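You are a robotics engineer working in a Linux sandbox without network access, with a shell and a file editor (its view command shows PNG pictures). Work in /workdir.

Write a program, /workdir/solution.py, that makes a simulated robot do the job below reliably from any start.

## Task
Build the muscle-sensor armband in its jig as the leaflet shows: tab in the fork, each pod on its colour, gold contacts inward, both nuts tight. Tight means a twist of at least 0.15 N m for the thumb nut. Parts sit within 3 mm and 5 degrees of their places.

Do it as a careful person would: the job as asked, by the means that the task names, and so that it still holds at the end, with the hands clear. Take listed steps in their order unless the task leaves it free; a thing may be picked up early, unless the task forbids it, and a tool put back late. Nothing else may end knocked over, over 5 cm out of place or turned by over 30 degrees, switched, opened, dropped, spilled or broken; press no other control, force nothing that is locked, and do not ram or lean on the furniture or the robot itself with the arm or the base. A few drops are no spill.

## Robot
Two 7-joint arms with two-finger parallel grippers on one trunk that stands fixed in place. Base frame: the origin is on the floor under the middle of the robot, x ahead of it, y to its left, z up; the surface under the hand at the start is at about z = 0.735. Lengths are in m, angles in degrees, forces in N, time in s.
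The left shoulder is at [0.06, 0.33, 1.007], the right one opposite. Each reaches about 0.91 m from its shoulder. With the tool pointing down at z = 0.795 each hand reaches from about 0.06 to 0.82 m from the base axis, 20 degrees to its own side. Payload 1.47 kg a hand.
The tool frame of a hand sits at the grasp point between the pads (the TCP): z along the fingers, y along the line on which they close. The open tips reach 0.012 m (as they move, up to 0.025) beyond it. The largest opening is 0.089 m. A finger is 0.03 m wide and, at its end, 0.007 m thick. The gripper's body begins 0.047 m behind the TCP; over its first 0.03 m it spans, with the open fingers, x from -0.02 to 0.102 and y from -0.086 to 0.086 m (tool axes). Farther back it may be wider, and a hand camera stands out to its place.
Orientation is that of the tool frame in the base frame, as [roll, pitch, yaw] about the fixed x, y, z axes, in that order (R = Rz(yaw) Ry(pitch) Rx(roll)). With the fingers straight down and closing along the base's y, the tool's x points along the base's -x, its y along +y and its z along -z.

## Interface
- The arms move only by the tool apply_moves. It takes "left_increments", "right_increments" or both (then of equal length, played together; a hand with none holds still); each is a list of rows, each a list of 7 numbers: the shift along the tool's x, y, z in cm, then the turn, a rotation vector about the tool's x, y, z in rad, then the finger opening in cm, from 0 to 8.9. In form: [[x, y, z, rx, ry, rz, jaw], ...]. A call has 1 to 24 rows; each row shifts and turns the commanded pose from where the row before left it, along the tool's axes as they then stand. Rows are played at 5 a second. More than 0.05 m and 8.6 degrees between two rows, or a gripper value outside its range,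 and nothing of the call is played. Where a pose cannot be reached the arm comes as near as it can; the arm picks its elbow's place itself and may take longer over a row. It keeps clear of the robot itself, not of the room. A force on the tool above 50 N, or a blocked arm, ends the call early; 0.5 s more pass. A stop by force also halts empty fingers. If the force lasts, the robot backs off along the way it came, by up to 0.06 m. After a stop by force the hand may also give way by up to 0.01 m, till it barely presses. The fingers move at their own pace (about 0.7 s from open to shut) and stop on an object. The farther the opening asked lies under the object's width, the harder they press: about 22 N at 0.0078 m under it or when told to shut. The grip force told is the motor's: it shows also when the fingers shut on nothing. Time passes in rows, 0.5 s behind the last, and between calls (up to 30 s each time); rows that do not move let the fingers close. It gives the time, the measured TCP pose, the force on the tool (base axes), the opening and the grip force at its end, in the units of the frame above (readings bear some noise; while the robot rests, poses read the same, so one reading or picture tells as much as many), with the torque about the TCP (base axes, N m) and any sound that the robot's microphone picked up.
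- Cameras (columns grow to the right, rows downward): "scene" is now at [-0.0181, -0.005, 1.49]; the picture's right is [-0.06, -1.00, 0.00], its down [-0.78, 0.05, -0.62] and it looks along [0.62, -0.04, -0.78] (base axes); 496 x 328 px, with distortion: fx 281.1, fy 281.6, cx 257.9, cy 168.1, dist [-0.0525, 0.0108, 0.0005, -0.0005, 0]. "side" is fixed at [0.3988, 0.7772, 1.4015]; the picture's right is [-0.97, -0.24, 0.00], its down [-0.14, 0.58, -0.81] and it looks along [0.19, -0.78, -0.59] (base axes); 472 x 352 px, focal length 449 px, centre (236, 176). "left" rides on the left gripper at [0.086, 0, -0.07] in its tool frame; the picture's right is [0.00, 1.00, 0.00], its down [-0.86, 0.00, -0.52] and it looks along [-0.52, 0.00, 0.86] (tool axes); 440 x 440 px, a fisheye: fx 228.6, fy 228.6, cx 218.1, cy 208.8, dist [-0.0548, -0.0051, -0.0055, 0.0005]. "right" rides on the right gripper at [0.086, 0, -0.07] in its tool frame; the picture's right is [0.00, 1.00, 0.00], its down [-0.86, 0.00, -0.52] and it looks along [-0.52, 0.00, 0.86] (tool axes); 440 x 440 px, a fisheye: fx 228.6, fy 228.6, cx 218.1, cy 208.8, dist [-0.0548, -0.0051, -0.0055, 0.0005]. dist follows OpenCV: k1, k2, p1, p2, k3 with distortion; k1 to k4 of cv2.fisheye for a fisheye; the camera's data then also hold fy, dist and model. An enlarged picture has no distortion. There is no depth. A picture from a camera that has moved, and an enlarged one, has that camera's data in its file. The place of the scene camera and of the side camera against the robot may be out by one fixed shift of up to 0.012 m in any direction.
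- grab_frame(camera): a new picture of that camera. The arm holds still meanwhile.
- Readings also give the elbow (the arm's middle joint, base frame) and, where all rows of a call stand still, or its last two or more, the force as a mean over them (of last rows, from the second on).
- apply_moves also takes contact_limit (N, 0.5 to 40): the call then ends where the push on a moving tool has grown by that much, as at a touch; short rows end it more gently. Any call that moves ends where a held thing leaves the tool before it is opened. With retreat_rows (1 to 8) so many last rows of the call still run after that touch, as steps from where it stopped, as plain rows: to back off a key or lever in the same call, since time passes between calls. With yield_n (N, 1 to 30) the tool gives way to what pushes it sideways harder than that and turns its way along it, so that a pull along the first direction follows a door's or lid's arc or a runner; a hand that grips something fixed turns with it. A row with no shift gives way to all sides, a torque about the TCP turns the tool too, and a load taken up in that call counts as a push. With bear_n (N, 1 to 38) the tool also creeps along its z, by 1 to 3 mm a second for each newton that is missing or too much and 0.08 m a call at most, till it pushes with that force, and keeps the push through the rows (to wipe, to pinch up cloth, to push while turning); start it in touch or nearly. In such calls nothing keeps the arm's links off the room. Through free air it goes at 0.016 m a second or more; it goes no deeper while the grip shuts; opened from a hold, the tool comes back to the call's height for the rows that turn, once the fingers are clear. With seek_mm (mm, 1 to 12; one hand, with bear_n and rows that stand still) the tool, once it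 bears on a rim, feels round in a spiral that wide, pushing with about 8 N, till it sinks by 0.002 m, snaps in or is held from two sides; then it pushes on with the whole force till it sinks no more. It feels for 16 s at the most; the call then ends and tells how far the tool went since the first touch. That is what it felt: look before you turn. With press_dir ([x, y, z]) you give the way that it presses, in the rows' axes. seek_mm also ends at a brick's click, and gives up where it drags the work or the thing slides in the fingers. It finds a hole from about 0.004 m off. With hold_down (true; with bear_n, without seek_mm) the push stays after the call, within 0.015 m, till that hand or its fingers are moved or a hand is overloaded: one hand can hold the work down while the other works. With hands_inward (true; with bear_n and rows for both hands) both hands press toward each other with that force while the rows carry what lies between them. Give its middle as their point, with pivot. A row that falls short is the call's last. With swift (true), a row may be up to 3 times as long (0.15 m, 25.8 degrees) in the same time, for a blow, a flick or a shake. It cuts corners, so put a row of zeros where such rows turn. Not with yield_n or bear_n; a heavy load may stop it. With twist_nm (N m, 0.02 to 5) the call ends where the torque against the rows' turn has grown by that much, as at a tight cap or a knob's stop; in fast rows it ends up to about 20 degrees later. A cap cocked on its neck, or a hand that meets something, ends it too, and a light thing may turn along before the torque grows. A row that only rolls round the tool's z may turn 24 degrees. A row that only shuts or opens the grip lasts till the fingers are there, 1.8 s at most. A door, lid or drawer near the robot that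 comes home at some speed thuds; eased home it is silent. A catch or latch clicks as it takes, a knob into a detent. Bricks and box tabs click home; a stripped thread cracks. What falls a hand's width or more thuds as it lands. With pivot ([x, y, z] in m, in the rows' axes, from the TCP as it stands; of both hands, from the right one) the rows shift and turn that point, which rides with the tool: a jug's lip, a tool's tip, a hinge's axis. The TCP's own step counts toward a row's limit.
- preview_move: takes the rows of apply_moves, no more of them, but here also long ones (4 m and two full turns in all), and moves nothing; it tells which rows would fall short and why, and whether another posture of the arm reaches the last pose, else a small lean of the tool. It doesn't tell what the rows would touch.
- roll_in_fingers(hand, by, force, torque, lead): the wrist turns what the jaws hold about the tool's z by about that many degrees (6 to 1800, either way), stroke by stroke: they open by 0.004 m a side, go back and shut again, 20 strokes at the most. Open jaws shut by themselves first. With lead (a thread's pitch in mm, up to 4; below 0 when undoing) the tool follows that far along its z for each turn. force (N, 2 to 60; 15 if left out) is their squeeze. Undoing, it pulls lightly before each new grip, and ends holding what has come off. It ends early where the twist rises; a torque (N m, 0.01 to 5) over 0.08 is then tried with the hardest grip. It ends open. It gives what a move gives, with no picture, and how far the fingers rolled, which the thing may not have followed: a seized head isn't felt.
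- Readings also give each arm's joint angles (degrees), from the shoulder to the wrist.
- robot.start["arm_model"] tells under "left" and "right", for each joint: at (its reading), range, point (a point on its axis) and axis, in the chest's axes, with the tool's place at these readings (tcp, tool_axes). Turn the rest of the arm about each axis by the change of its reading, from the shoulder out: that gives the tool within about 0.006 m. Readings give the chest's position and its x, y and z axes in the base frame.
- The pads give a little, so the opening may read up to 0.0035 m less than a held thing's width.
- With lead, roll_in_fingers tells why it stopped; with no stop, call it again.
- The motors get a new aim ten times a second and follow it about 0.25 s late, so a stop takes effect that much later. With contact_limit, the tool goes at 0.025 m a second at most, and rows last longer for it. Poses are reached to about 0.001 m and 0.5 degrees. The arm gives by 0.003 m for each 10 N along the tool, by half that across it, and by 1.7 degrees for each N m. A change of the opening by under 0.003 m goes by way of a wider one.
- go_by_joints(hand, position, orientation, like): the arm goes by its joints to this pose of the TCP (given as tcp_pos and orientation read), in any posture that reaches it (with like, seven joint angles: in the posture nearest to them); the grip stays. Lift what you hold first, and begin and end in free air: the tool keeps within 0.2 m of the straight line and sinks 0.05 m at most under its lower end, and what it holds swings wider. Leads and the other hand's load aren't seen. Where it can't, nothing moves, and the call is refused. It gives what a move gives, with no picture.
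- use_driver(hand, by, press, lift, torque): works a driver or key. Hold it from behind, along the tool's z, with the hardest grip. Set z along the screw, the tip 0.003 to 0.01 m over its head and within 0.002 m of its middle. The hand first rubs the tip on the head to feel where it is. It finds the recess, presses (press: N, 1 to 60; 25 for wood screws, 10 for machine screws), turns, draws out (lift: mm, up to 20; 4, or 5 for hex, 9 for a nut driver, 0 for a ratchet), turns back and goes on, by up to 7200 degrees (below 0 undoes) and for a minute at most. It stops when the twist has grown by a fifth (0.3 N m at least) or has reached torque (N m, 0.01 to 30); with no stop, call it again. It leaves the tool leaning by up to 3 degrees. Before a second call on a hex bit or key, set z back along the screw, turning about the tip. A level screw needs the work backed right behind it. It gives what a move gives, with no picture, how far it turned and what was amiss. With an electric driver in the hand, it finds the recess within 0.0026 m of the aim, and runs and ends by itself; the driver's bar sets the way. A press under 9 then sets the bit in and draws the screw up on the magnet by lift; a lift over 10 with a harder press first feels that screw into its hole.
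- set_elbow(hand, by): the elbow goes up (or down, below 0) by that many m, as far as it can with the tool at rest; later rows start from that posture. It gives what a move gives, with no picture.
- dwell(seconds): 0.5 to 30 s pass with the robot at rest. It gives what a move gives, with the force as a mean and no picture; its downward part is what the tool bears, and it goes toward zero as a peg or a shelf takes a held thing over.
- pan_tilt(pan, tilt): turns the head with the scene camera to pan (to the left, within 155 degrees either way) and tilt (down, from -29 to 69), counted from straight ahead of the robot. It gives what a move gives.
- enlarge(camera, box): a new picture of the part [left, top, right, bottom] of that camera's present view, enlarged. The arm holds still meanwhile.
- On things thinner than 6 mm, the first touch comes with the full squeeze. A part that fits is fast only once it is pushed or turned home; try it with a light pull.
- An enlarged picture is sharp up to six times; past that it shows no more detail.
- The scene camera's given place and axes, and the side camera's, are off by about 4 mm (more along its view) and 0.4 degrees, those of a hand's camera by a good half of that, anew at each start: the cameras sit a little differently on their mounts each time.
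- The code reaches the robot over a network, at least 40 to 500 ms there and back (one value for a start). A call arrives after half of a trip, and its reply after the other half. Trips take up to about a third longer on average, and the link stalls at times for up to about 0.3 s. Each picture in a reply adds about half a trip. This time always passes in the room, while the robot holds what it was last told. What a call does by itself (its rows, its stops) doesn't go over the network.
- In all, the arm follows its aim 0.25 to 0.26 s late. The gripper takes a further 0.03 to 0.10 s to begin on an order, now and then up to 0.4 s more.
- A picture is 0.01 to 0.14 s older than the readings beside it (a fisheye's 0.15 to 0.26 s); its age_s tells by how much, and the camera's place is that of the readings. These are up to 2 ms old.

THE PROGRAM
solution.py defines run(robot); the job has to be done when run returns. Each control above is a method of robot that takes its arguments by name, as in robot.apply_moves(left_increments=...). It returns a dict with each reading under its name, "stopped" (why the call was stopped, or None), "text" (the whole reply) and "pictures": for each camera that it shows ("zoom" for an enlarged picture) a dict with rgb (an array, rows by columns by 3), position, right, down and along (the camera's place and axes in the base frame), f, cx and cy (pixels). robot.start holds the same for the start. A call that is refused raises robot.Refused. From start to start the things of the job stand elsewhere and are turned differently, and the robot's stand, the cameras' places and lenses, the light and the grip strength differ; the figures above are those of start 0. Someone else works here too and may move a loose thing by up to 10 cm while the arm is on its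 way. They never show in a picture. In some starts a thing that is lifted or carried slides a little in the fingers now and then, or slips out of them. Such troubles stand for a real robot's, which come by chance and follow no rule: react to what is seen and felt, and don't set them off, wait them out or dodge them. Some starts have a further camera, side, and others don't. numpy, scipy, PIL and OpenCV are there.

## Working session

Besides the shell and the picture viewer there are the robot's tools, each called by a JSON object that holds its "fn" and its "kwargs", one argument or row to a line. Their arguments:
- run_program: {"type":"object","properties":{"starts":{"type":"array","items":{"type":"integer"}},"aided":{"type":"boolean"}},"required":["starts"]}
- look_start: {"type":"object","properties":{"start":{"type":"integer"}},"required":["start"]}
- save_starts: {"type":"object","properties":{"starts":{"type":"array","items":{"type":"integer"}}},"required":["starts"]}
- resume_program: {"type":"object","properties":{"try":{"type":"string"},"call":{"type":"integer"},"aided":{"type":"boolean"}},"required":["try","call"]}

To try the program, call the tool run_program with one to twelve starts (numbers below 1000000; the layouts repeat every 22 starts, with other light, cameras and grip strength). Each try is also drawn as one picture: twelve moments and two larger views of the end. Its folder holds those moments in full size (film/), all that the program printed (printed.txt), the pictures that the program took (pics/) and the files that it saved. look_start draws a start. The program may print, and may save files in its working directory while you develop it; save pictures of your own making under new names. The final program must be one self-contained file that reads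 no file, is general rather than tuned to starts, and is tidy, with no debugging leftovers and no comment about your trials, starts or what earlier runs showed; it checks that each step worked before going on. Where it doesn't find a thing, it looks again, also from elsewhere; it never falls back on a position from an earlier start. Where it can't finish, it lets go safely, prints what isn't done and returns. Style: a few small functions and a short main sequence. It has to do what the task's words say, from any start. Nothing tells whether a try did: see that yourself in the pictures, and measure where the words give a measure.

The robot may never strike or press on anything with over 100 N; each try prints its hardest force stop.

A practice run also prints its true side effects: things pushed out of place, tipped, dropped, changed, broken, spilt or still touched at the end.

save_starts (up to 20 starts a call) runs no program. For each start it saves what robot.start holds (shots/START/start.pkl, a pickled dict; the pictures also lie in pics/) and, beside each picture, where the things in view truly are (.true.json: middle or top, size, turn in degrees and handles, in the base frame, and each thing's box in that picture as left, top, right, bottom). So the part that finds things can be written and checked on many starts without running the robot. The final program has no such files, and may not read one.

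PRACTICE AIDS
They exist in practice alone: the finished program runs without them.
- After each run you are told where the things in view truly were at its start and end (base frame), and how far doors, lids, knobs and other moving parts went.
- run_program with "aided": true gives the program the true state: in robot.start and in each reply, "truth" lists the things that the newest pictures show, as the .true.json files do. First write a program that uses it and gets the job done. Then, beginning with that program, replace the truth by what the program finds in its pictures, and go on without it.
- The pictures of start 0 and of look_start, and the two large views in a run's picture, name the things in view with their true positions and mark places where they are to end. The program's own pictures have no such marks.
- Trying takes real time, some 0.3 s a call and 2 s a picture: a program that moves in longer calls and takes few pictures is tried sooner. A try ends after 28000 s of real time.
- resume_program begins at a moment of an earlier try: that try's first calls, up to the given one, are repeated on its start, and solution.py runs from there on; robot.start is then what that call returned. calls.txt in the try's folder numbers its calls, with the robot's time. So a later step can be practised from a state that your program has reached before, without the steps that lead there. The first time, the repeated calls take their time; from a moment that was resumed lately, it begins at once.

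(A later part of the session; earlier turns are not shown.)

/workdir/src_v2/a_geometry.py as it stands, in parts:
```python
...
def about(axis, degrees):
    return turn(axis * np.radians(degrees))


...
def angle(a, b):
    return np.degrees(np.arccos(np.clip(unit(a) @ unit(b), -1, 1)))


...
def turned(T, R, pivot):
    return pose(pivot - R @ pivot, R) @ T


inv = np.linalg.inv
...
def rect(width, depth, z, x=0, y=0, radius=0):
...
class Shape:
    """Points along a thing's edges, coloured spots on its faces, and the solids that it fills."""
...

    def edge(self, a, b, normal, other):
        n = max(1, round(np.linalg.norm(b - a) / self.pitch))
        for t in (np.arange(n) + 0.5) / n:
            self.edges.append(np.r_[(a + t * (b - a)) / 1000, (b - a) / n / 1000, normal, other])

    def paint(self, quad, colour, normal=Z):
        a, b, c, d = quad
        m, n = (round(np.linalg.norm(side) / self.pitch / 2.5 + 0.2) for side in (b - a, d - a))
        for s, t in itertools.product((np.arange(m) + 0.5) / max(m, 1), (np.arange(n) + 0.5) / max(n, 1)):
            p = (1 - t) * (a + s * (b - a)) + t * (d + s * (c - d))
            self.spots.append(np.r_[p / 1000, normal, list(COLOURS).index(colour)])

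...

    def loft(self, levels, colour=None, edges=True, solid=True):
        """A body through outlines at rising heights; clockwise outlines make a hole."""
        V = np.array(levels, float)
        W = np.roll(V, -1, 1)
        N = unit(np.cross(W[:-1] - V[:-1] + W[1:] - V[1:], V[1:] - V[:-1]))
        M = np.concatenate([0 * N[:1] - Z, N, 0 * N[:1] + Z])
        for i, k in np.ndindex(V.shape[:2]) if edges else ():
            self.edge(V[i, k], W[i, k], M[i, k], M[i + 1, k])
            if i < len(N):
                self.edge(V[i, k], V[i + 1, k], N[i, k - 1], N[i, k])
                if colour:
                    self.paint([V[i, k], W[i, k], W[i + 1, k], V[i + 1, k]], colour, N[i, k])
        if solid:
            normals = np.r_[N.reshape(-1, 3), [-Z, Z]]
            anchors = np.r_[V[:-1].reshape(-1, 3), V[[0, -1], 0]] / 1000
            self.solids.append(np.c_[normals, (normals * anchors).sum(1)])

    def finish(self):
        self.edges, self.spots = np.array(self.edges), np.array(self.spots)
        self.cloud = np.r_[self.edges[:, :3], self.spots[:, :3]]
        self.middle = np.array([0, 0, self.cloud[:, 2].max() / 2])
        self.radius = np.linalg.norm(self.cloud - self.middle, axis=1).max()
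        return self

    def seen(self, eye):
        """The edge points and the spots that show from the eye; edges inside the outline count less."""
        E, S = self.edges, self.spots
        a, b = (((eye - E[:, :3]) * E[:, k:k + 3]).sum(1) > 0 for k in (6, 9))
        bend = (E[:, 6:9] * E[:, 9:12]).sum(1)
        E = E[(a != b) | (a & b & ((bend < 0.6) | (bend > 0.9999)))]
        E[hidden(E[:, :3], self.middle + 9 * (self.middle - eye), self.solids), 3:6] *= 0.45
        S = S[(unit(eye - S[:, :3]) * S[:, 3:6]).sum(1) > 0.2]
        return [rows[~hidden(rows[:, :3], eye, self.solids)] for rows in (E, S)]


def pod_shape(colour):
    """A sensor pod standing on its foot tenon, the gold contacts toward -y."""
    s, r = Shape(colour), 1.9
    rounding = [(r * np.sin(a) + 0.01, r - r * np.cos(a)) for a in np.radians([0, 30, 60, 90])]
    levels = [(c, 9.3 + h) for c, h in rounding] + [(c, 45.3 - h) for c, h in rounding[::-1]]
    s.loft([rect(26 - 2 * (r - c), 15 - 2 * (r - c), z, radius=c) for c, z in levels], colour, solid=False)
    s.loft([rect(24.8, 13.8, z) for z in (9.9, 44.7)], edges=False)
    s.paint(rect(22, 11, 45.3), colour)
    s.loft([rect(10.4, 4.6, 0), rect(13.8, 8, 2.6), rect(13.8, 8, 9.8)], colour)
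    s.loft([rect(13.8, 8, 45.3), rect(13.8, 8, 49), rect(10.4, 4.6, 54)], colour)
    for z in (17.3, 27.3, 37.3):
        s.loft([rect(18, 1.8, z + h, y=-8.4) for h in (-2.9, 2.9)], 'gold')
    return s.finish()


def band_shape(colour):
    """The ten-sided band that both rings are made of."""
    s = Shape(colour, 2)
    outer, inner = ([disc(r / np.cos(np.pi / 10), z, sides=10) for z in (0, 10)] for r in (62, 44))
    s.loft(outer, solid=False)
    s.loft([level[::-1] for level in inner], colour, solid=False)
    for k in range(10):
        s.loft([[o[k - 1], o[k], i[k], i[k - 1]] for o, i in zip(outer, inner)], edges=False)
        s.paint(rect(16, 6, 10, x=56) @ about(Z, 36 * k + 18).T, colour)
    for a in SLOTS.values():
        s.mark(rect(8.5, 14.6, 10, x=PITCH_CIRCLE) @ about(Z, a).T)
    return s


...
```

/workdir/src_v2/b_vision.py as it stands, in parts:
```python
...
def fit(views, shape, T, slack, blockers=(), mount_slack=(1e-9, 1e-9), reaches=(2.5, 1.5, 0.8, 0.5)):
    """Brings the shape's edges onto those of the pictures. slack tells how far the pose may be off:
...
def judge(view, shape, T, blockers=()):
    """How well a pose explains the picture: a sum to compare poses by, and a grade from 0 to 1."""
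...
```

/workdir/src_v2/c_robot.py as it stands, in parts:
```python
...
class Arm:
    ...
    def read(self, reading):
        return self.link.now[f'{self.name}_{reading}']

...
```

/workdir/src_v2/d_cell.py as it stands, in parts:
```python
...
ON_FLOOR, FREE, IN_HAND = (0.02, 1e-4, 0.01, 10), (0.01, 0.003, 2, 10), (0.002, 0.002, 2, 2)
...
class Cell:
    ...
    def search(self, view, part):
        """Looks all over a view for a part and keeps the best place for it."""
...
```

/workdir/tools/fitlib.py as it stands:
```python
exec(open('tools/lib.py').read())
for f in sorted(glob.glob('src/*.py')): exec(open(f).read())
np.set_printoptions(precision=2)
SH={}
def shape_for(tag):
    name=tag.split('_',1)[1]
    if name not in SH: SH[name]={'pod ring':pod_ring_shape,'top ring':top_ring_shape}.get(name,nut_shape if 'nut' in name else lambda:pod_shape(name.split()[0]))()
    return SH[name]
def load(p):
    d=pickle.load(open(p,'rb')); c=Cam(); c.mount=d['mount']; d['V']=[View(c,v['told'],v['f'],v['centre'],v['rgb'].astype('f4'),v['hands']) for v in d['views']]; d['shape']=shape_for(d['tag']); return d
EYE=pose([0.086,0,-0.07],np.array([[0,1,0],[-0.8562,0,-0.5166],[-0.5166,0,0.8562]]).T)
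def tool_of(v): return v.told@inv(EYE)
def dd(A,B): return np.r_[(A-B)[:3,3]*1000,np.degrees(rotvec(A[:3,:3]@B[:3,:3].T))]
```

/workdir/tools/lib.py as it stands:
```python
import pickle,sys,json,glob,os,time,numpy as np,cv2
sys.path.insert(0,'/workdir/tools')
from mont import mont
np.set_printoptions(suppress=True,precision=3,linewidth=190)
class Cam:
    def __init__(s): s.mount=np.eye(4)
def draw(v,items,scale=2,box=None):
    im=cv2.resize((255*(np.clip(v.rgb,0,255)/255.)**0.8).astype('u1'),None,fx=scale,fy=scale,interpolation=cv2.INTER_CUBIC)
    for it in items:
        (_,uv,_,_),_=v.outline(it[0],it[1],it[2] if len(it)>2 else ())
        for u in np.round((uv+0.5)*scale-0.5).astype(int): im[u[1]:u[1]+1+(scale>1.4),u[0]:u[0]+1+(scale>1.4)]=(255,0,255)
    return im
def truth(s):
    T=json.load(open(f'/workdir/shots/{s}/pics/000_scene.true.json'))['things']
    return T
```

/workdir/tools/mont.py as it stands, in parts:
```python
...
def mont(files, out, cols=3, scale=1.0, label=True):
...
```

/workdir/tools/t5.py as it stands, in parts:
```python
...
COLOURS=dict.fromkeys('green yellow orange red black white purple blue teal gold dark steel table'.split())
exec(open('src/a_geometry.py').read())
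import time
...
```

```bash
cd /workdir && python3 - <<'EOF'
import re
p='src/a_geometry.py'; s=open(p).read()
a=s.index('def pod_shape'); b=s.index('def band_shape')
s=s[:a]+'''def pod_shape(colour):
    """A sensor pod on its foot tenon, which has the shorter chamfer; the gold contacts face -y."""
    s, r = Shape(colour), 2.05
    rounding = [(r * np.sin(a) + 0.01, r - r * np.cos(a)) for a in np.radians([0, 30, 60, 90])]
    levels = [(c, 9.3 + h) for c, h in rounding] + [(c, 45.3 - h) for c, h in rounding[::-1]]
    s.loft([rect(26 - 2 * (r - c), 15 - 2 * (r - c), z, radius=c) for c, z in levels], colour, solid=False)
    s.loft([rect(24.8, 13.8, z) for z in (9.9, 44.7)], edges=False)
    s.paint(rect(22, 11, 45.3), colour)
    s.loft([rect(10.6, 3.8, 0), rect(14, 8, 3), rect(14, 8, 9.6)], colour, crisp=True)
    s.loft([rect(14, 8, 45.3), rect(14, 8, 49.2), rect(10.2, 4.6, 54)], colour, crisp=True)
    for z in (17.3, 27.2, 37.1):
        s.loft([rect(17.5, 1.8, z + h, y=-8.15) for h in (-2.8, 2.8)], 'gold')
    return s.finish()


'''+s[b:]
s=s.replace('''    def edge(self, a, b, normal, other):
        n = max(1, round(np.linalg.norm(b - a) / self.pitch))
        for t in (np.arange(n) + 0.5) / n:
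            self.edges.append(np.r_[(a + t * (b - a)) / 1000, (b - a) / n / 1000, normal, other])
''','''    def edge(self, a, b, normal, other, crisp=True):
        n = max(1, round(np.linalg.norm(b - a) / self.pitch))
        for t in (np.arange(n) + 0.5) / n:
            self.edges.append(np.r_[(a + t * (b - a)) / 1000, (b - a) / n / 1000, normal, other,
                                    crisp or normal @ other < 0.6])
''')
s=s.replace('''    def loft(self, levels, colour=None, edges=True, solid=True):
        """A body through outlines at rising heights; clockwise outlines make a hole."""''','''    def loft(self, levels, colour=None, edges=True, solid=True, crisp=False):
        """A body through outlines at rising heights; clockwise outlines make a hole. Blunt edges
        show only in the body's outline, unless it is crisp."""''')
s=s.replace("M[i, k], M[i + 1, k])","M[i, k], M[i + 1, k], crisp)").replace("N[i, k - 1], N[i, k])","N[i, k - 1], N[i, k], crisp)")
s=s.replace('''        bend = (E[:, 6:9] * E[:, 9:12]).sum(1)
        E = E[(a != b) | (a & b & ((bend < 0.6) | (bend > 0.9999)))]
''','''        E = E[(a != b) | (a & b & (E[:, 12] > 0))]
''')
open(p,'w').write(s)
EOF
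cat > tools/t21.py <<'EOF'
exec(open('tools/fitlib.py').read())
import re
S=[]
for run in sorted(glob.glob('runs/013_*')):
    for l in open(run+'/log.txt'):
        m=re.search(r'(inspect|measure) (\w+) pod (o\d+) g(\S+) ',l)
        if m and float(m[4])>0.6: S.append((f'{run}/{m[3]}.pkl',m[1]))
for p,k in S:
    d=load(p); sh=d['shape']; out=[]
    for R in (np.eye(3),about(Y,180),about(Z,180),about(X,180)):
        T=d['T']@turned(np.eye(4),R,np.array([0,0,0.0273]))
        T=fit(d['V'],sh,T,FREE if k=='inspect' else IN_HAND,d['blockers'],reaches=(1.5,0.8,0.5,0.5))
        out.append(np.mean([judge(v,sh,T,d['blockers']) for v in d['V']],0))
    out=np.array(out)
    print(p[9:],k,d['colour'],'tilt %.0f'%angle(d['T'][:3,2],Z),'g %.2f m %.0f'%(out[0,1],out[0,0]),(out[1:,0]-out[0,0]).round(0), '<<<<' if out[:,0].argmax() else '',flush=True)
EOF
OMP_NUM_THREADS=1 python3 tools/t21.py
```

```text
start1/o012.pkl inspect yellow tilt 0 g 0.78 m 98 [-26. -37. -54.] 
start1/o013.pkl measure yellow tilt 2 g 0.79 m 113 [-46. -46. -74.] 
start1/o014.pkl inspect yellow tilt 0 g 0.79 m 95 [-21. -32. -45.] 
start1/o016.pkl inspect purple tilt 0 g 0.64 m 107 [-27. -41. -74.] 
start1/o017.pkl measure purple tilt 1 g 0.62 m 92 [-37. -23. -56.] 
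start1/o018.pkl inspect purple tilt 0 g 0.68 m 116 [-36. -41. -79.] 
start1/o024.pkl inspect green tilt 0 g 0.78 m 73 [-23. -35. -46.] 
start1/o025.pkl measure green tilt 1 g 0.74 m 86 [-30. -21. -39.] 
start1/o026.pkl inspect green tilt 0 g 0.74 m 62 [-19. -28. -37.] 
start1/o028.pkl inspect green tilt 0 g 0.82 m 99 [-28. -39. -57.] 
start1/o029.pkl measure green tilt 3 g 0.63 m 73 [-10.  -1. -19.] 
start1/o030.pkl measure green tilt 0 g 0.78 m 93 [-24. -30. -41.] 
start1/o031.pkl measure green tilt 0 g 0.66 m 79 [ -0.  -9. -27.] 
start1/o032.pkl measure green tilt 0 g 0.68 m 85 [ -8. -14. -31.] 
start1/o033.pkl inspect green tilt 1 g 0.74 m 89 [-20. -31. -43.] 
start1/o035.pkl inspect yellow tilt 0 g 0.82 m 99 [-26. -39. -49.] 
start1/o036.pkl measure yellow tilt 2 g 0.82 m 96 [-36. -22. -51.] 
start1/o037.pkl inspect yellow tilt 0 g 0.75 m 78 [-24. -19. -38.] 
start1/o039.pkl inspect orange tilt 1 g 0.80 m 94 [-25. -28. -46.] 
start1/o040.pkl measure orange tilt 5 g 0.82 m 98 [-38. -25. -55.] 
start1/o041.pkl inspect orange tilt 2 g 0.76 m 84 [-19. -24. -47.] 
start1/o043.pkl inspect red tilt 0 g 0.85 m 105 [-26. -48. -64.] 
start1/o044.pkl measure red tilt 2 g 0.69 m 82 [-20.   0. -31.] <<<<
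start1/o045.pkl inspect red tilt 1 g 0.76 m 90 [-21. -37. -53.] 
start1/o047.pkl inspect red tilt 0 g 0.81 m 99 [-23. -39. -51.] 
start1/o048.pkl measure red tilt 4 g 0.80 m 96 [-33. -21. -44.] 
start1/o049.pkl inspect red tilt 0 g 0.73 m 83 [-17. -12. -33.] 
start1/o051.pkl inspect black tilt 1 g 0.80 m 97 [-23. -45. -60.] 
start1/o052.pkl measure black tilt 3 g 0.77 m 103 [-22. -24. -43.] 
start1/o053.pkl inspect black tilt 1 g 0.77 m 88 [-21. -30. -47.] 
start1/o055.pkl inspect white tilt 1 g 0.76 m 87 [-23. -31. -47.] 
start1/o059.pkl inspect white tilt 90 g 0.00 m -inf [nan inf inf] <<<<
start2/o012.pkl inspect green tilt 0 g 0.88 m 117 [-36. -61. -86.] 
start2/o013.pkl measure green tilt 1 g 0.84 m 130 [-28. -82. -97.] 
start2/o014.pkl inspect green tilt 0 g 0.90 m 123 [-41. -64. -98.] 
start2/o016.pkl inspect black tilt 1 g 0.83 m 105 [-32. -46. -66.] 
start2/o017.pkl measure black tilt 3 g 0.80 m 91 [-27. -17. -36.] 
start2/o018.pkl inspect black tilt 1 g 0.77 m 93 [-21. -39. -52.] 
start2/o024.pkl inspect green tilt 0 g 0.83 m 98 [-21. -32. -51.] 
start2/o025.pkl measure green tilt 2 g 0.85 m 95 [-28.  -9. -39.] 
start2/o026.pkl inspect green tilt 1 g 0.83 m 106 [-29. -37. -56.] 
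start2/o028.pkl inspect yellow tilt 0 g 0.85 m 90 [-38. -34. -59.] 
start2/o030.pkl measure yellow tilt 2 g 0.68 m 69 [-33. -19. -41.] 
start2/o031.pkl measure yellow tilt 0 g 0.71 m 72 [-40. -19. -45.] 
start2/o032.pkl measure yellow tilt 1 g 0.67 m 67 [-41. -14. -41.] 
start2/o035.pkl inspect yellow tilt 90 g 0.83 m 101 [ -7. -29. -39.] 
start2/o036.pkl measure yellow tilt 90 g 0.69 m 67 [-12. -20. -33.] 
start2/o037.pkl inspect yellow tilt 90 g 0.85 m 108 [-13. -24. -41.] 
start2/o039.pkl inspect yellow tilt 90 g 0.89 m 123 [-24. -31. -51.] 
start2/o041.pkl inspect yellow tilt 91 g 0.88 m 112 [-36. -39. -62.] 
start2/o043.pkl inspect yellow tilt 90 g 0.88 m 111 [-35. -39. -65.] 
start2/o045.pkl inspect yellow tilt 90 g 0.70 m 76 [-28.  34.  -2.] <<<<
start2/o047.pkl inspect yellow tilt 90 g 0.65 m 67 [-22.  33.   2.] <<<<
start2/o049.pkl inspect yellow tilt 0 g 0.84 m 94 [-25. -40. -56.] 
start2/o051.pkl inspect yellow tilt 1 g 0.85 m 102 [-30. -35. -56.] 
start2/o052.pkl measure yellow tilt 2 g 0.76 m 90 [-30. -21. -45.] 
start2/o053.pkl measure yellow tilt 0 g 0.78 m 95 [-34. -15. -48.] 
start2/o054.pkl inspect yellow tilt 0 g 0.82 m 101 [-23. -31. -47.] 
start2/o056.pkl inspect orange tilt 1 g 0.79 m 91 [-24. -41. -55.] 
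start2/o058.pkl inspect orange tilt 0 g 0.86 m 108 [-27. -32. -52.] 
start2/o060.pkl inspect red tilt 0 g 0.89 m 115 [-30. -47. -66.] 
start2/o061.pkl measure red tilt 2 g 0.85 m 100 [-35. -12. -47.] 
start2/o062.pkl measure red tilt 1 g 0.84 m 99 [-34.  -7. -43.] 
start2/o063.pkl measure red tilt 1 g 0.87 m 106 [-41. -15. -50.] 
start2/o064.pkl measure red tilt 0 g 0.85 m 108 [-35. -12. -49.] 
start2/o067.pkl inspect red tilt 90 g 0.88 m 173 [ -38.  -86. -115.] 
start2/o069.pkl inspect red tilt 90 g 0.92 m 154 [ -6. -80. -93.] 
start2/o070.pkl measure red tilt 90 g 0.89 m 128 [ -1. -68. -79.] 
start2/o071.pkl inspect red tilt 90 g 0.91 m 160 [ -19.  -83. -109.] 
start2/o073.pkl inspect red tilt 89 g 0.92 m 142 [ -19.  -91. -103.] 
start2/o074.pkl measure red tilt 1 g 0.84 m 156 [-21. -83. -98.] 
start2/o075.pkl inspect red tilt 0 g 0.90 m 160 [ -27.  -84. -109.] 
start2/o077.pkl inspect red tilt 1 g 0.85 m 104 [-30. -41. -59.] 
start2/o078.pkl measure red tilt 2 g 0.77 m 95 [-31.  -8. -41.] 
start2/o079.pkl measure red tilt 0 g 0.70 m 85 [-21.  -1. -32.] 
start2/o080.pkl measure red tilt 0 g 0.70 m 84 [-21.   1. -31.] <<<<
start2/o081.pkl measure red tilt 1 g 0.65 m 78 [ -8.   6. -22.] <<<<
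start2/o087.pkl measure red tilt 1 g 0.81 m 101 [-36.  -5. -40.] 
start2/o088.pkl measure red tilt 1 g 0.85 m 107 [-40. -15. -48.] 
start2/o089.pkl measure red tilt 0 g 0.84 m 106 [-38. -15. -45.] 
start2/o090.pkl measure red tilt 1 g 0.87 m 114 [-45. -23. -55.] 
start2/o093.pkl inspect red tilt 104 g 0.86 m 177 [ -26.  -87. -110.] 
start2/o095.pkl inspect red tilt 104 g 0.87 m 179 [ -22.  -86. -106.] 
start2/o097.pkl inspect red tilt 104 g 0.80 m 167 [ -16.  -87. -101.] 
start3/o012.pkl inspect white tilt 0 g 0.75 m 92 [-32. -36. -61.] 
start3/o014.pkl inspect white tilt 0 g 0.75 m 95 [-32. -37. -60.] 
start3/o016.pkl inspect yellow tilt 1 g 0.87 m 100 [-26. -32. -53.] 
start3/o022.pkl inspect green tilt 0 g 0.84 m 105 [-32. -41. -61.] 
start3/o024.pkl inspect green tilt 90 g 0.77 m 119 [  6. -91. -77.] <<<<
start3/o025.pkl measure green tilt 1 g 0.72 m 132 [ 12. -84. -65.] <<<<
start3/o026.pkl measure green tilt 2 g 0.78 m 142 [ -2. -85. -78.] 
start3/o027.pkl measure green tilt 1 g 0.74 m 135 [  9. -81. -72.] <<<<
start3/o028.pkl measure green tilt 2 g 0.73 m 133 [  3. -80. -66.] <<<<
start3/o029.pkl inspect green tilt 0 g 0.78 m 127 [ -2. -86. -82.] 
start3/o031.pkl inspect yellow tilt 90 g 0.79 m 129 [-9.  6. -7.] <<<<
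start3/o033.pkl inspect yellow tilt 90 g 0.82 m 156 [ -3. -24. -29.] 
start3/o034.pkl measure yellow tilt 90 g 0.71 m 108 [  5. -40. -32.] <<<<
start3/o035.pkl inspect yellow tilt 90 g 0.87 m 139 [-14. -13. -10.] 
start3/o037.pkl inspect yellow tilt 90 g 0.87 m 183 [-19. -60. -77.] 
start3/o038.pkl measure yellow tilt 2 g 0.83 m 203 [-49. -59. -89.] 
start3/o039.pkl inspect yellow tilt 0 g 0.83 m 199 [-27. -30. -60.] 
start3/o041.pkl inspect yellow tilt 0 g 0.84 m 100 [-28. -30. -54.] 
start3/o042.pkl measure yellow tilt 1 g 0.87 m 101 [-42. -24. -53.] 
start3/o043.pkl inspect yellow tilt 0 g 0.79 m 87 [-28. -31. -50.] 
start3/o045.pkl inspect orange tilt 0 g 0.80 m 82 [-26. -35. -49.] 
start3/o046.pkl measure orange tilt 1 g 0.84 m 99 [-35.  -1. -46.] 
start3/o047.pkl inspect orange tilt 0 g 0.82 m 81 [-26. -21. -43.] 
start3/o049.pkl inspect red tilt 1 g 0.70 m 66 [-23. -28. -40.] 
start3/o050.pkl measure red tilt 0 g 0.88 m 111 [-44. -61. -92.] 
start3/o051.pkl inspect red tilt 0 g 0.86 m 93 [-33. -52. -67.] 
start3/o053.pkl inspect red tilt 0 g 0.84 m 103 [-33. -44. -63.] 
start3/o054.pkl measure red tilt 1 g 0.85 m 106 [-36. -21. -50.] 
start3/o055.pkl inspect red tilt 0 g 0.81 m 90 [-21. -33. -48.] 
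start3/o057.pkl inspect black tilt 0 g 0.79 m 95 [-19. -37. -49.] 
start3/o058.pkl measure black tilt 2 g 0.80 m 86 [-25. -16. -28.] 
start3/o059.pkl inspect black tilt 1 g 0.80 m 97 [-23. -32. -50.] 
start3/o061.pkl inspect white tilt 0 g 0.76 m 93 [-27. -34. -56.] 
start3/o062.pkl measure white tilt 1 g 0.79 m 119 [-44. -41. -74.] 
start3/o063.pkl inspect white tilt 0 g 0.81 m 102 [-30. -27. -52.] 
start3/o065.pkl inspect purple tilt 0 g 0.83 m 101 [-25. -43. -59.] 
start3/o066.pkl measure purple tilt 2 g 0.81 m 94 [-29. -18. -31.] 
start3/o067.pkl measure purple tilt 0 g 0.83 m 96 [-30.  -7. -38.] 
start3/o068.pkl inspect purple tilt 0 g 0.85 m 108 [-32. -45. -64.] 
start3/o070.pkl inspect purple tilt 0 g 0.86 m 111 [-34. -43. -70.] 
start3/o071.pkl measure purple tilt 2 g 0.84 m 114 [-42. -28. -63.] 
start3/o072.pkl inspect purple tilt 0 g 0.83 m 107 [-29. -35. -61.] 
start3/o074.pkl inspect blue tilt 0 g 0.80 m 95 [-23. -36. -51.] 
start3/o075.pkl measure blue tilt 1 g 0.85 m 96 [-37. -15. -49.] 
start3/o076.pkl measure blue tilt 1 g 0.86 m 97 [-35. -10. -45.] 
start3/o077.pkl inspect blue tilt 0 g 0.78 m 83 [-20. -29. -40.] 
start4/o012.pkl inspect yellow tilt 0 g 0.76 m 93 [-27. -37. -56.] 
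start4/o013.pkl measure yellow tilt 2 g 0.71 m 99 [-38. -28. -57.] 
start4/o014.pkl inspect yellow tilt 0 g 0.87 m 112 [-35. -41. -65.] 
start4/o016.pkl inspect white tilt 0 g 0.69 m 84 [-36. -51. -78.] 
start4/o017.pkl measure white tilt 2 g 0.77 m 111 [ -35.  -81. -102.] 
start4/o018.pkl inspect white tilt 0 g 0.89 m 121 [-42. -62. -97.] 
start4/o024.pkl inspect green tilt 2 g 0.78 m 87 [-19. -26. -44.] 
start4/o025.pkl measure green tilt 3 g 0.72 m 85 [-15. -17. -31.] 
start4/o026.pkl inspect green tilt 0 g 0.80 m 99 [-22. -31. -53.] 
start4/o028.pkl inspect yellow tilt 0 g 0.88 m 112 [-33. -45. -65.] 
start4/o029.pkl measure yellow tilt 1 g 0.60 m 63 [-22.   4. -25.] <<<<
start4/o030.pkl inspect yellow tilt 1 g 0.79 m 94 [-23. -24. -37.] 
start4/o032.pkl inspect orange tilt 1 g 0.81 m 82 [-29. -34. -55.] 
start4/o033.pkl measure orange tilt 1 g 0.87 m 99 [-42.  -9. -46.] 
start4/o034.pkl inspect orange tilt 0 g 0.83 m 85 [-29. -20. -49.] 
start4/o036.pkl inspect red tilt 0 g 0.80 m 97 [-30. -28. -52.] 
start4/o037.pkl measure red tilt 1 g 0.71 m 119 [-40. -42. -82.] 
start4/o038.pkl inspect red tilt 0 g 0.77 m 93 [-30. -28. -52.] 
start4/o040.pkl inspect red tilt 0 g 0.84 m 103 [-30. -40. -59.] 
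start4/o041.pkl measure red tilt 2 g 0.85 m 95 [-28. -19. -45.] 
start4/o042.pkl inspect red tilt 0 g 0.83 m 94 [-27. -24. -48.] 
start4/o044.pkl inspect black tilt 1 g 0.80 m 102 [-22. -46. -56.] 
start4/o045.pkl measure black tilt 2 g 0.77 m 88 [-17. -26. -32.] 
start4/o046.pkl measure black tilt 0 g 0.80 m 92 [-19. -30. -35.] 
start4/o047.pkl inspect black tilt 2 g 0.71 m 76 [-14. -33. -40.] 
start4/o049.pkl inspect white tilt 0 g 0.68 m 82 [-18. -36. -46.] 
start4/o050.pkl measure white tilt 1 g 0.75 m 92 [-28. -26. -46.] 
start4/o051.pkl inspect white tilt 0 g 0.80 m 96 [-29. -29. -51.] 
start4/o053.pkl inspect purple tilt 0 g 0.83 m 104 [-27. -41. -63.] 
start4/o054.pkl measure purple tilt 2 g 0.84 m 108 [-40. -30. -59.] 
start4/o055.pkl inspect purple tilt 0 g 0.81 m 102 [-28. -35. -53.] 
start4/o057.pkl inspect blue tilt 0 g 0.80 m 98 [-25. -19. -43.] 
start4/o058.pkl measure blue tilt 1 g 0.80 m 103 [-30. -22. -51.] 
start4/o059.pkl inspect blue tilt 1 g 0.82 m 102 [-31. -37. -54.] /workdir/tools/t21.py:15: RuntimeWarning: invalid value encountered in subtract
  print(p[9:],k,d['colour'],'tilt %.0f'%angle(d['T'][:3,2],Z),'g %.2f m %.0f'%(out[0,1],out[0,0]),(out[1:,0]-out[0,0]).round(0), '<<<<' if out[:,0].argmax() else '',flush=True)
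```

```bash
cd /workdir && cat > tools/t22.py <<'EOF'
exec(open('tools/fitlib.py').read())
ims=[]
for p in sys.argv[1:]:
    d=load(p); sh=d['shape']
    for R in (np.eye(3),about(Y,180)):
        T=d['T']@turned(np.eye(4),R,np.array([0,0,0.0273]))
        T=fit(d['V'],sh,T,FREE,d['blockers'],reaches=(2.5,1.5,1.5,0.8,0.8,0.5,0.5))
        print(p,np.mean([judge(v,sh,T,d['blockers']) for v in d['V']],0),dd(T,d['T']))
        v=d['V'][-1]; ims.append(draw(v,[(sh,T,d['blockers'])],1.5))
mont(ims,'v/a.jpg',2,1,False)
EOF
OMP_NUM_THREADS=1 python3 tools/t22.py runs/013_start3/o024.pkl runs/013_start3/o026.pkl
```

```text
runs/013_start3/o024.pkl [118.75   0.77] [ 0.19 -0.27  0.11  0.28 -0.24 -0.07]
runs/013_start3/o024.pkl [125.18   0.87] [-32.98  43.06   0.4    0.78  -0.38 179.9 ]
runs/013_start3/o026.pkl [140.84   0.77] [ 0.16  0.35 -0.02  0.47 -0.49 -1.76]
runs/013_start3/o026.pkl [142.27   0.83] [ -2.21   0.44  54.45 107.55 144.02   3.39]
```

View /workdir/v/a.jpg

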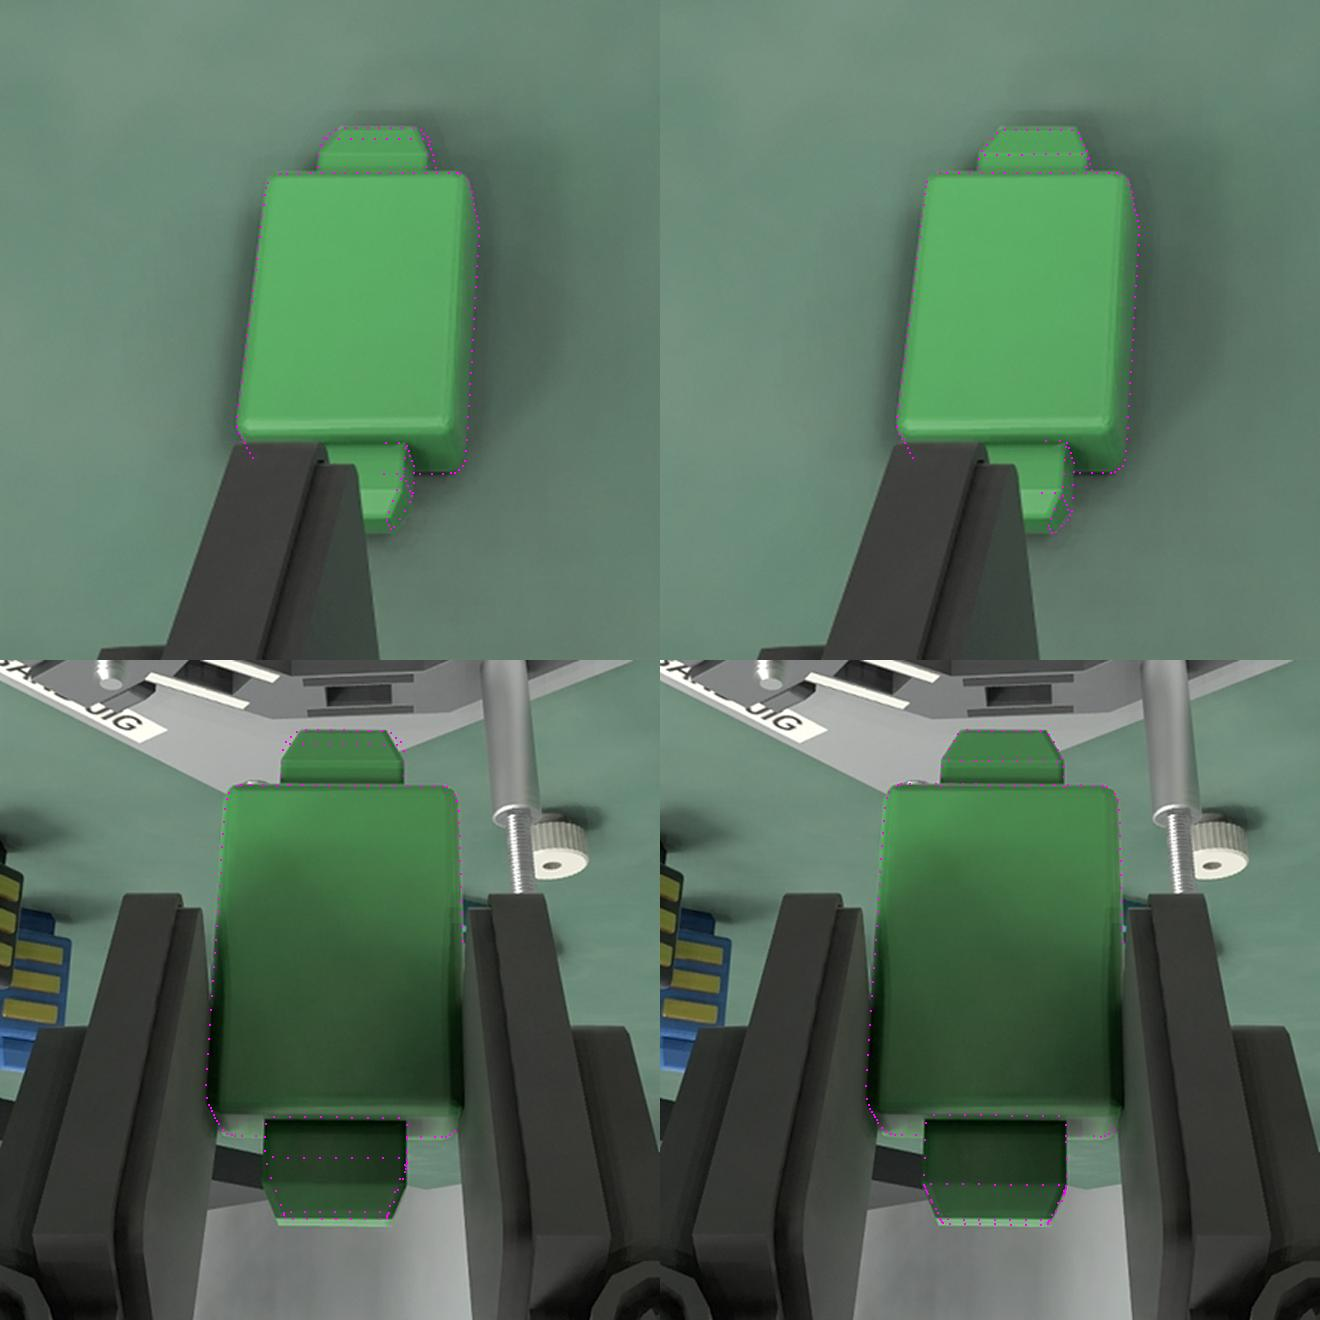

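```bash
cd /workdir && python3 - <<'EOF'
p='src/a_geometry.py'; s=open(p).read()
s=s.replace('''    s.paint(rect(22, 11, 45.3), colour)
    s.loft([rect(10.6, 3.8, 0), rect(14, 8, 3), rect(14, 8, 9.6)], colour, crisp=True)
    s.loft([rect(14, 8, 45.3), rect(14, 8, 49.2), rect(10.2, 4.6, 54)], colour, crisp=True)
''','''    s.loft([rect(10.6, 3.8, 0), rect(14, 8, 3), rect(14, 8, 9.3)], crisp=True)
    s.loft([rect(14, 8, 45.3), rect(14, 8, 49.2), rect(10.2, 4.6, 54)], crisp=True)
    for end in (-1, 1):
        s.paint(rect(22, 11, 27.3 + 18 * end), colour, end * Z)
        s.loft([rect(14, 8, z + 22 * end) for z in (24.8, 29.8)], colour, edges=False, solid=False)
''')
s=s.replace('''        for i, k in np.ndindex(V.shape[:2]) if edges else ():
            self.edge(V[i, k], W[i, k], M[i, k], M[i + 1, k], crisp)
            if i < len(N):
                self.edge(V[i, k], V[i + 1, k], N[i, k - 1], N[i, k], crisp)
                if colour:
                    self.paint([V[i, k], W[i, k], W[i + 1, k], V[i + 1, k]], colour, N[i, k])
''','''        for i, k in np.ndindex(V.shape[:2]) if edges else ():
            self.edge(V[i, k], W[i, k], M[i, k], M[i + 1, k], crisp)
            if i < len(N):
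                self.edge(V[i, k], V[i + 1, k], N[i, k - 1], N[i, k], crisp)
        for i, k in np.ndindex(N.shape[:2]) if colour else ():
            self.paint([V[i, k], W[i, k], W[i + 1, k], V[i + 1, k]], colour, N[i, k])
''')
s=s.replace("s.loft([rect(14, 8, z + 22 * end) for z in (24.8, 29.8)], colour, edges=False, solid=False)","s.loft([rect(14.2, 8.2, z + 20.5 * end) for z in (24.8, 29.8)], colour, edges=False, solid=False)")
open(p,'w').write(s)
EOF
sed -i 's/out\[1:,0\]-out\[0,0\]).round(0),/out[1:,0]-out[0,0]).round(0),(out[1:,1]-out[0,1]).round(2),/' tools/t21.py
OMP_NUM_THREADS=1 python3 tools/t21.py > v/t21.txt 2>/dev/null; grep "tilt [891][0-9]\|<<<\|start3/o02" v/t21.txt; python3 - <<'EOF'
import re,numpy as np
for kind in ('inspect','measure'):
    A=np.array([[float(x) for x in re.search(r'\[(.*?)\]',l)[1].split()] for l in open('/workdir/v/t21.txt') if kind in l and re.search(r'tilt \d ',l) and 'start3/o02' not in l])
    print(kind,len(A),np.percentile(A,(0,50,95,100),axis=0))
EOF
```

```text
start1/o029.pkl measure green tilt 3 g 0.63 m 68 [  9.   2. -16.] [0.12 0.1  0.1 ] <<<<
start1/o031.pkl measure green tilt 0 g 0.66 m 74 [  2.  -9. -21.] [0.08 0.07 0.04] <<<<
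start1/o044.pkl measure red tilt 2 g 0.70 m 77 [ -7.   1. -29.] [0.03 0.17 0.01] <<<<
start1/o059.pkl inspect white tilt 90 g 0.00 m -inf [nan inf inf] [0.   0.35 0.36] <<<<
start2/o035.pkl inspect yellow tilt 90 g 0.83 m 99 [-10. -27. -41.] [-0.11 -0.2  -0.29] 
start2/o036.pkl measure yellow tilt 90 g 0.67 m 62 [-11. -19. -31.] [-0.11 -0.05 -0.17] 
start2/o037.pkl inspect yellow tilt 90 g 0.85 m 106 [-16. -24. -42.] [-0.13 -0.18 -0.3 ] 
start2/o039.pkl inspect yellow tilt 90 g 0.89 m 117 [-22. -31. -48.] [-0.09 -0.2  -0.29] 
start2/o041.pkl inspect yellow tilt 91 g 0.88 m 105 [-27. -39. -57.] [-0.08 -0.2  -0.26] 
start2/o043.pkl inspect yellow tilt 90 g 0.88 m 103 [-26. -39. -56.] [-0.07 -0.2  -0.27] 
start2/o045.pkl inspect yellow tilt 90 g 0.69 m 68 [-19.  34.   7.] [-0.07  0.17  0.09] <<<<
start2/o047.pkl inspect yellow tilt 90 g 0.65 m 59 [-14.  33.  11.] [-0.05  0.17  0.11] <<<<
start2/o067.pkl inspect red tilt 90 g 0.88 m 165 [ -28.  -86. -108.] [-0.12 -0.27 -0.34] 
start2/o069.pkl inspect red tilt 90 g 0.92 m 151 [-11. -81. -98.] [-0.14 -0.31 -0.39] 
start2/o070.pkl measure red tilt 90 g 0.92 m 131 [-10. -70. -88.] [-0.15 -0.28 -0.38] 
start2/o071.pkl inspect red tilt 90 g 0.88 m 154 [ -20.  -84. -110.] [-0.16 -0.29 -0.39] 
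start2/o073.pkl inspect red tilt 89 g 0.92 m 138 [ -17.  -91. -100.] [-0.08 -0.34 -0.4 ] 
start2/o080.pkl measure red tilt 0 g 0.71 m 80 [-17.   1. -25.] [-0.04  0.13  0.02] <<<<
start2/o081.pkl measure red tilt 1 g 0.66 m 74 [ -9.   5. -20.] [0.04 0.19 0.08] <<<<
start2/o093.pkl inspect red tilt 104 g 0.85 m 169 [ -21.  -87. -105.] [-0.12 -0.24 -0.32] 
start2/o095.pkl inspect red tilt 104 g 0.87 m 173 [ -19.  -86. -103.] [-0.12 -0.25 -0.32] 
start2/o097.pkl inspect red tilt 104 g 0.82 m 162 [ -16.  -87. -101.] [-0.1  -0.23 -0.3 ] 
start3/o022.pkl inspect green tilt 0 g 0.84 m 97 [-23. -41. -52.] [-0.05 -0.19 -0.22] 
start3/o024.pkl inspect green tilt 90 g 0.77 m 116 [  9. -91. -74.] [ 0.1  -0.29 -0.24] <<<<
start3/o025.pkl measure green tilt 1 g 0.72 m 126 [ 15. -84. -61.] [ 0.14 -0.22 -0.13] <<<<
start3/o026.pkl measure green tilt 2 g 0.78 m 136 [  2. -85. -73.] [ 0.08 -0.25 -0.19] <<<<
start3/o027.pkl measure green tilt 1 g 0.73 m 128 [ 13. -81. -63.] [ 0.14 -0.21 -0.13] <<<<
start3/o028.pkl measure green tilt 2 g 0.73 m 128 [  6. -80. -63.] [ 0.12 -0.21 -0.13] <<<<
start3/o029.pkl inspect green tilt 0 g 0.78 m 120 [  7. -86. -74.] [ 0.11 -0.26 -0.21] <<<<
start3/o031.pkl inspect yellow tilt 90 g 0.80 m 128 [-14.   6. -14.] [-0.11  0.01 -0.09] <<<<
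start3/o033.pkl inspect yellow tilt 90 g 0.82 m 150 [ -5. -22. -31.] [-0.07  0.04 -0.08] 
start3/o034.pkl measure yellow tilt 90 g 0.72 m 111 [ -7. -39. -44.] [-0.11  0.02 -0.1 ] 
start3/o035.pkl inspect yellow tilt 90 g 0.88 m 135 [-19. -14. -14.] [-0.16 -0.08 -0.13] 
start3/o037.pkl inspect yellow tilt 90 g 0.87 m 181 [-17. -60. -75.] [-0.04 -0.01 -0.08] 
start4/o029.pkl measure yellow tilt 1 g 0.63 m 65 [-24.   4. -25.] [-0.07  0.14  0.02] <<<<
inspect 78 [[ -32.    -84.   -104.  ]
 [ -19.    -35.5   -45.5 ]
 [ -12.    -20.85  -30.85]
 [  -8.    -12.    -25.  ]]
measure 57 [[ -42.   -83.  -106. ]
 [ -28.   -19.   -41. ]
 [  -6.4    1.2  -21.8]
 [   9.     5.   -16. ]]
```

```bash
cd /workdir && cat > tools/t22.py <<'EOF'
exec(open('tools/fitlib.py').read())
ims=[]
for p in sys.argv[1:]:
    d=load(p); sh=d['shape']; t=tool_of(d['V'][0])
    for R in (np.eye(3),about(Z,180)):
        F=turned(np.eye(4),R,np.array([0,0,0.0273])); T=d['T']@F
        T=fit(d['V'],sh,T,IN_HAND,d['blockers'],reaches=(1.5,0.8,0.5,0.5))
        print(p,np.mean([judge(v,sh,T,d['blockers']) for v in d['V']],0),dd(inv(t)@T@F,inv(t)@d['guesses'][0]))
        v=d['V'][-1]; ims.append(draw(v,[(sh,T,d['blockers'])],1.5)[:,130:530])
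mont(ims,'v/a.jpg',4,1,False)
EOF
OMP_NUM_THREADS=1 python3 tools/t22.py runs/013_start1/o029.pkl runs/013_start1/o044.pkl runs/013_start2/o081.pkl runs/013_start4/o029.pkl
```

```text
runs/013_start1/o029.pkl [67.66  0.63] [ 0.74  0.63  0.9  -1.55  2.36 -2.63]
runs/013_start1/o029.pkl [69.39  0.74] [ 0.77 -0.36  0.87 -0.12  2.33  0.13]
runs/013_start1/o044.pkl [77.43  0.7 ] [-0.42  0.46  0.42 -0.94  0.66 -3.21]
runs/013_start1/o044.pkl [78.33  0.87] [-0.36 -0.45  0.36  0.35  0.61 -0.49]
runs/013_start2/o081.pkl [74.41  0.66] [ 0.34 -0.74 -0.62  0.98 -0.59  0.68]
runs/013_start2/o081.pkl [79.8   0.85] [ 0.33  0.6  -0.57 -0.53 -0.53 -0.64]
runs/013_start4/o029.pkl [64.55  0.63] [ 0.86 -0.51  0.37  0.34  1.94  0.04]
runs/013_start4/o029.pkl [68.52  0.77] [ 0.99 -0.48  0.2   0.32  1.87  0.04]
```

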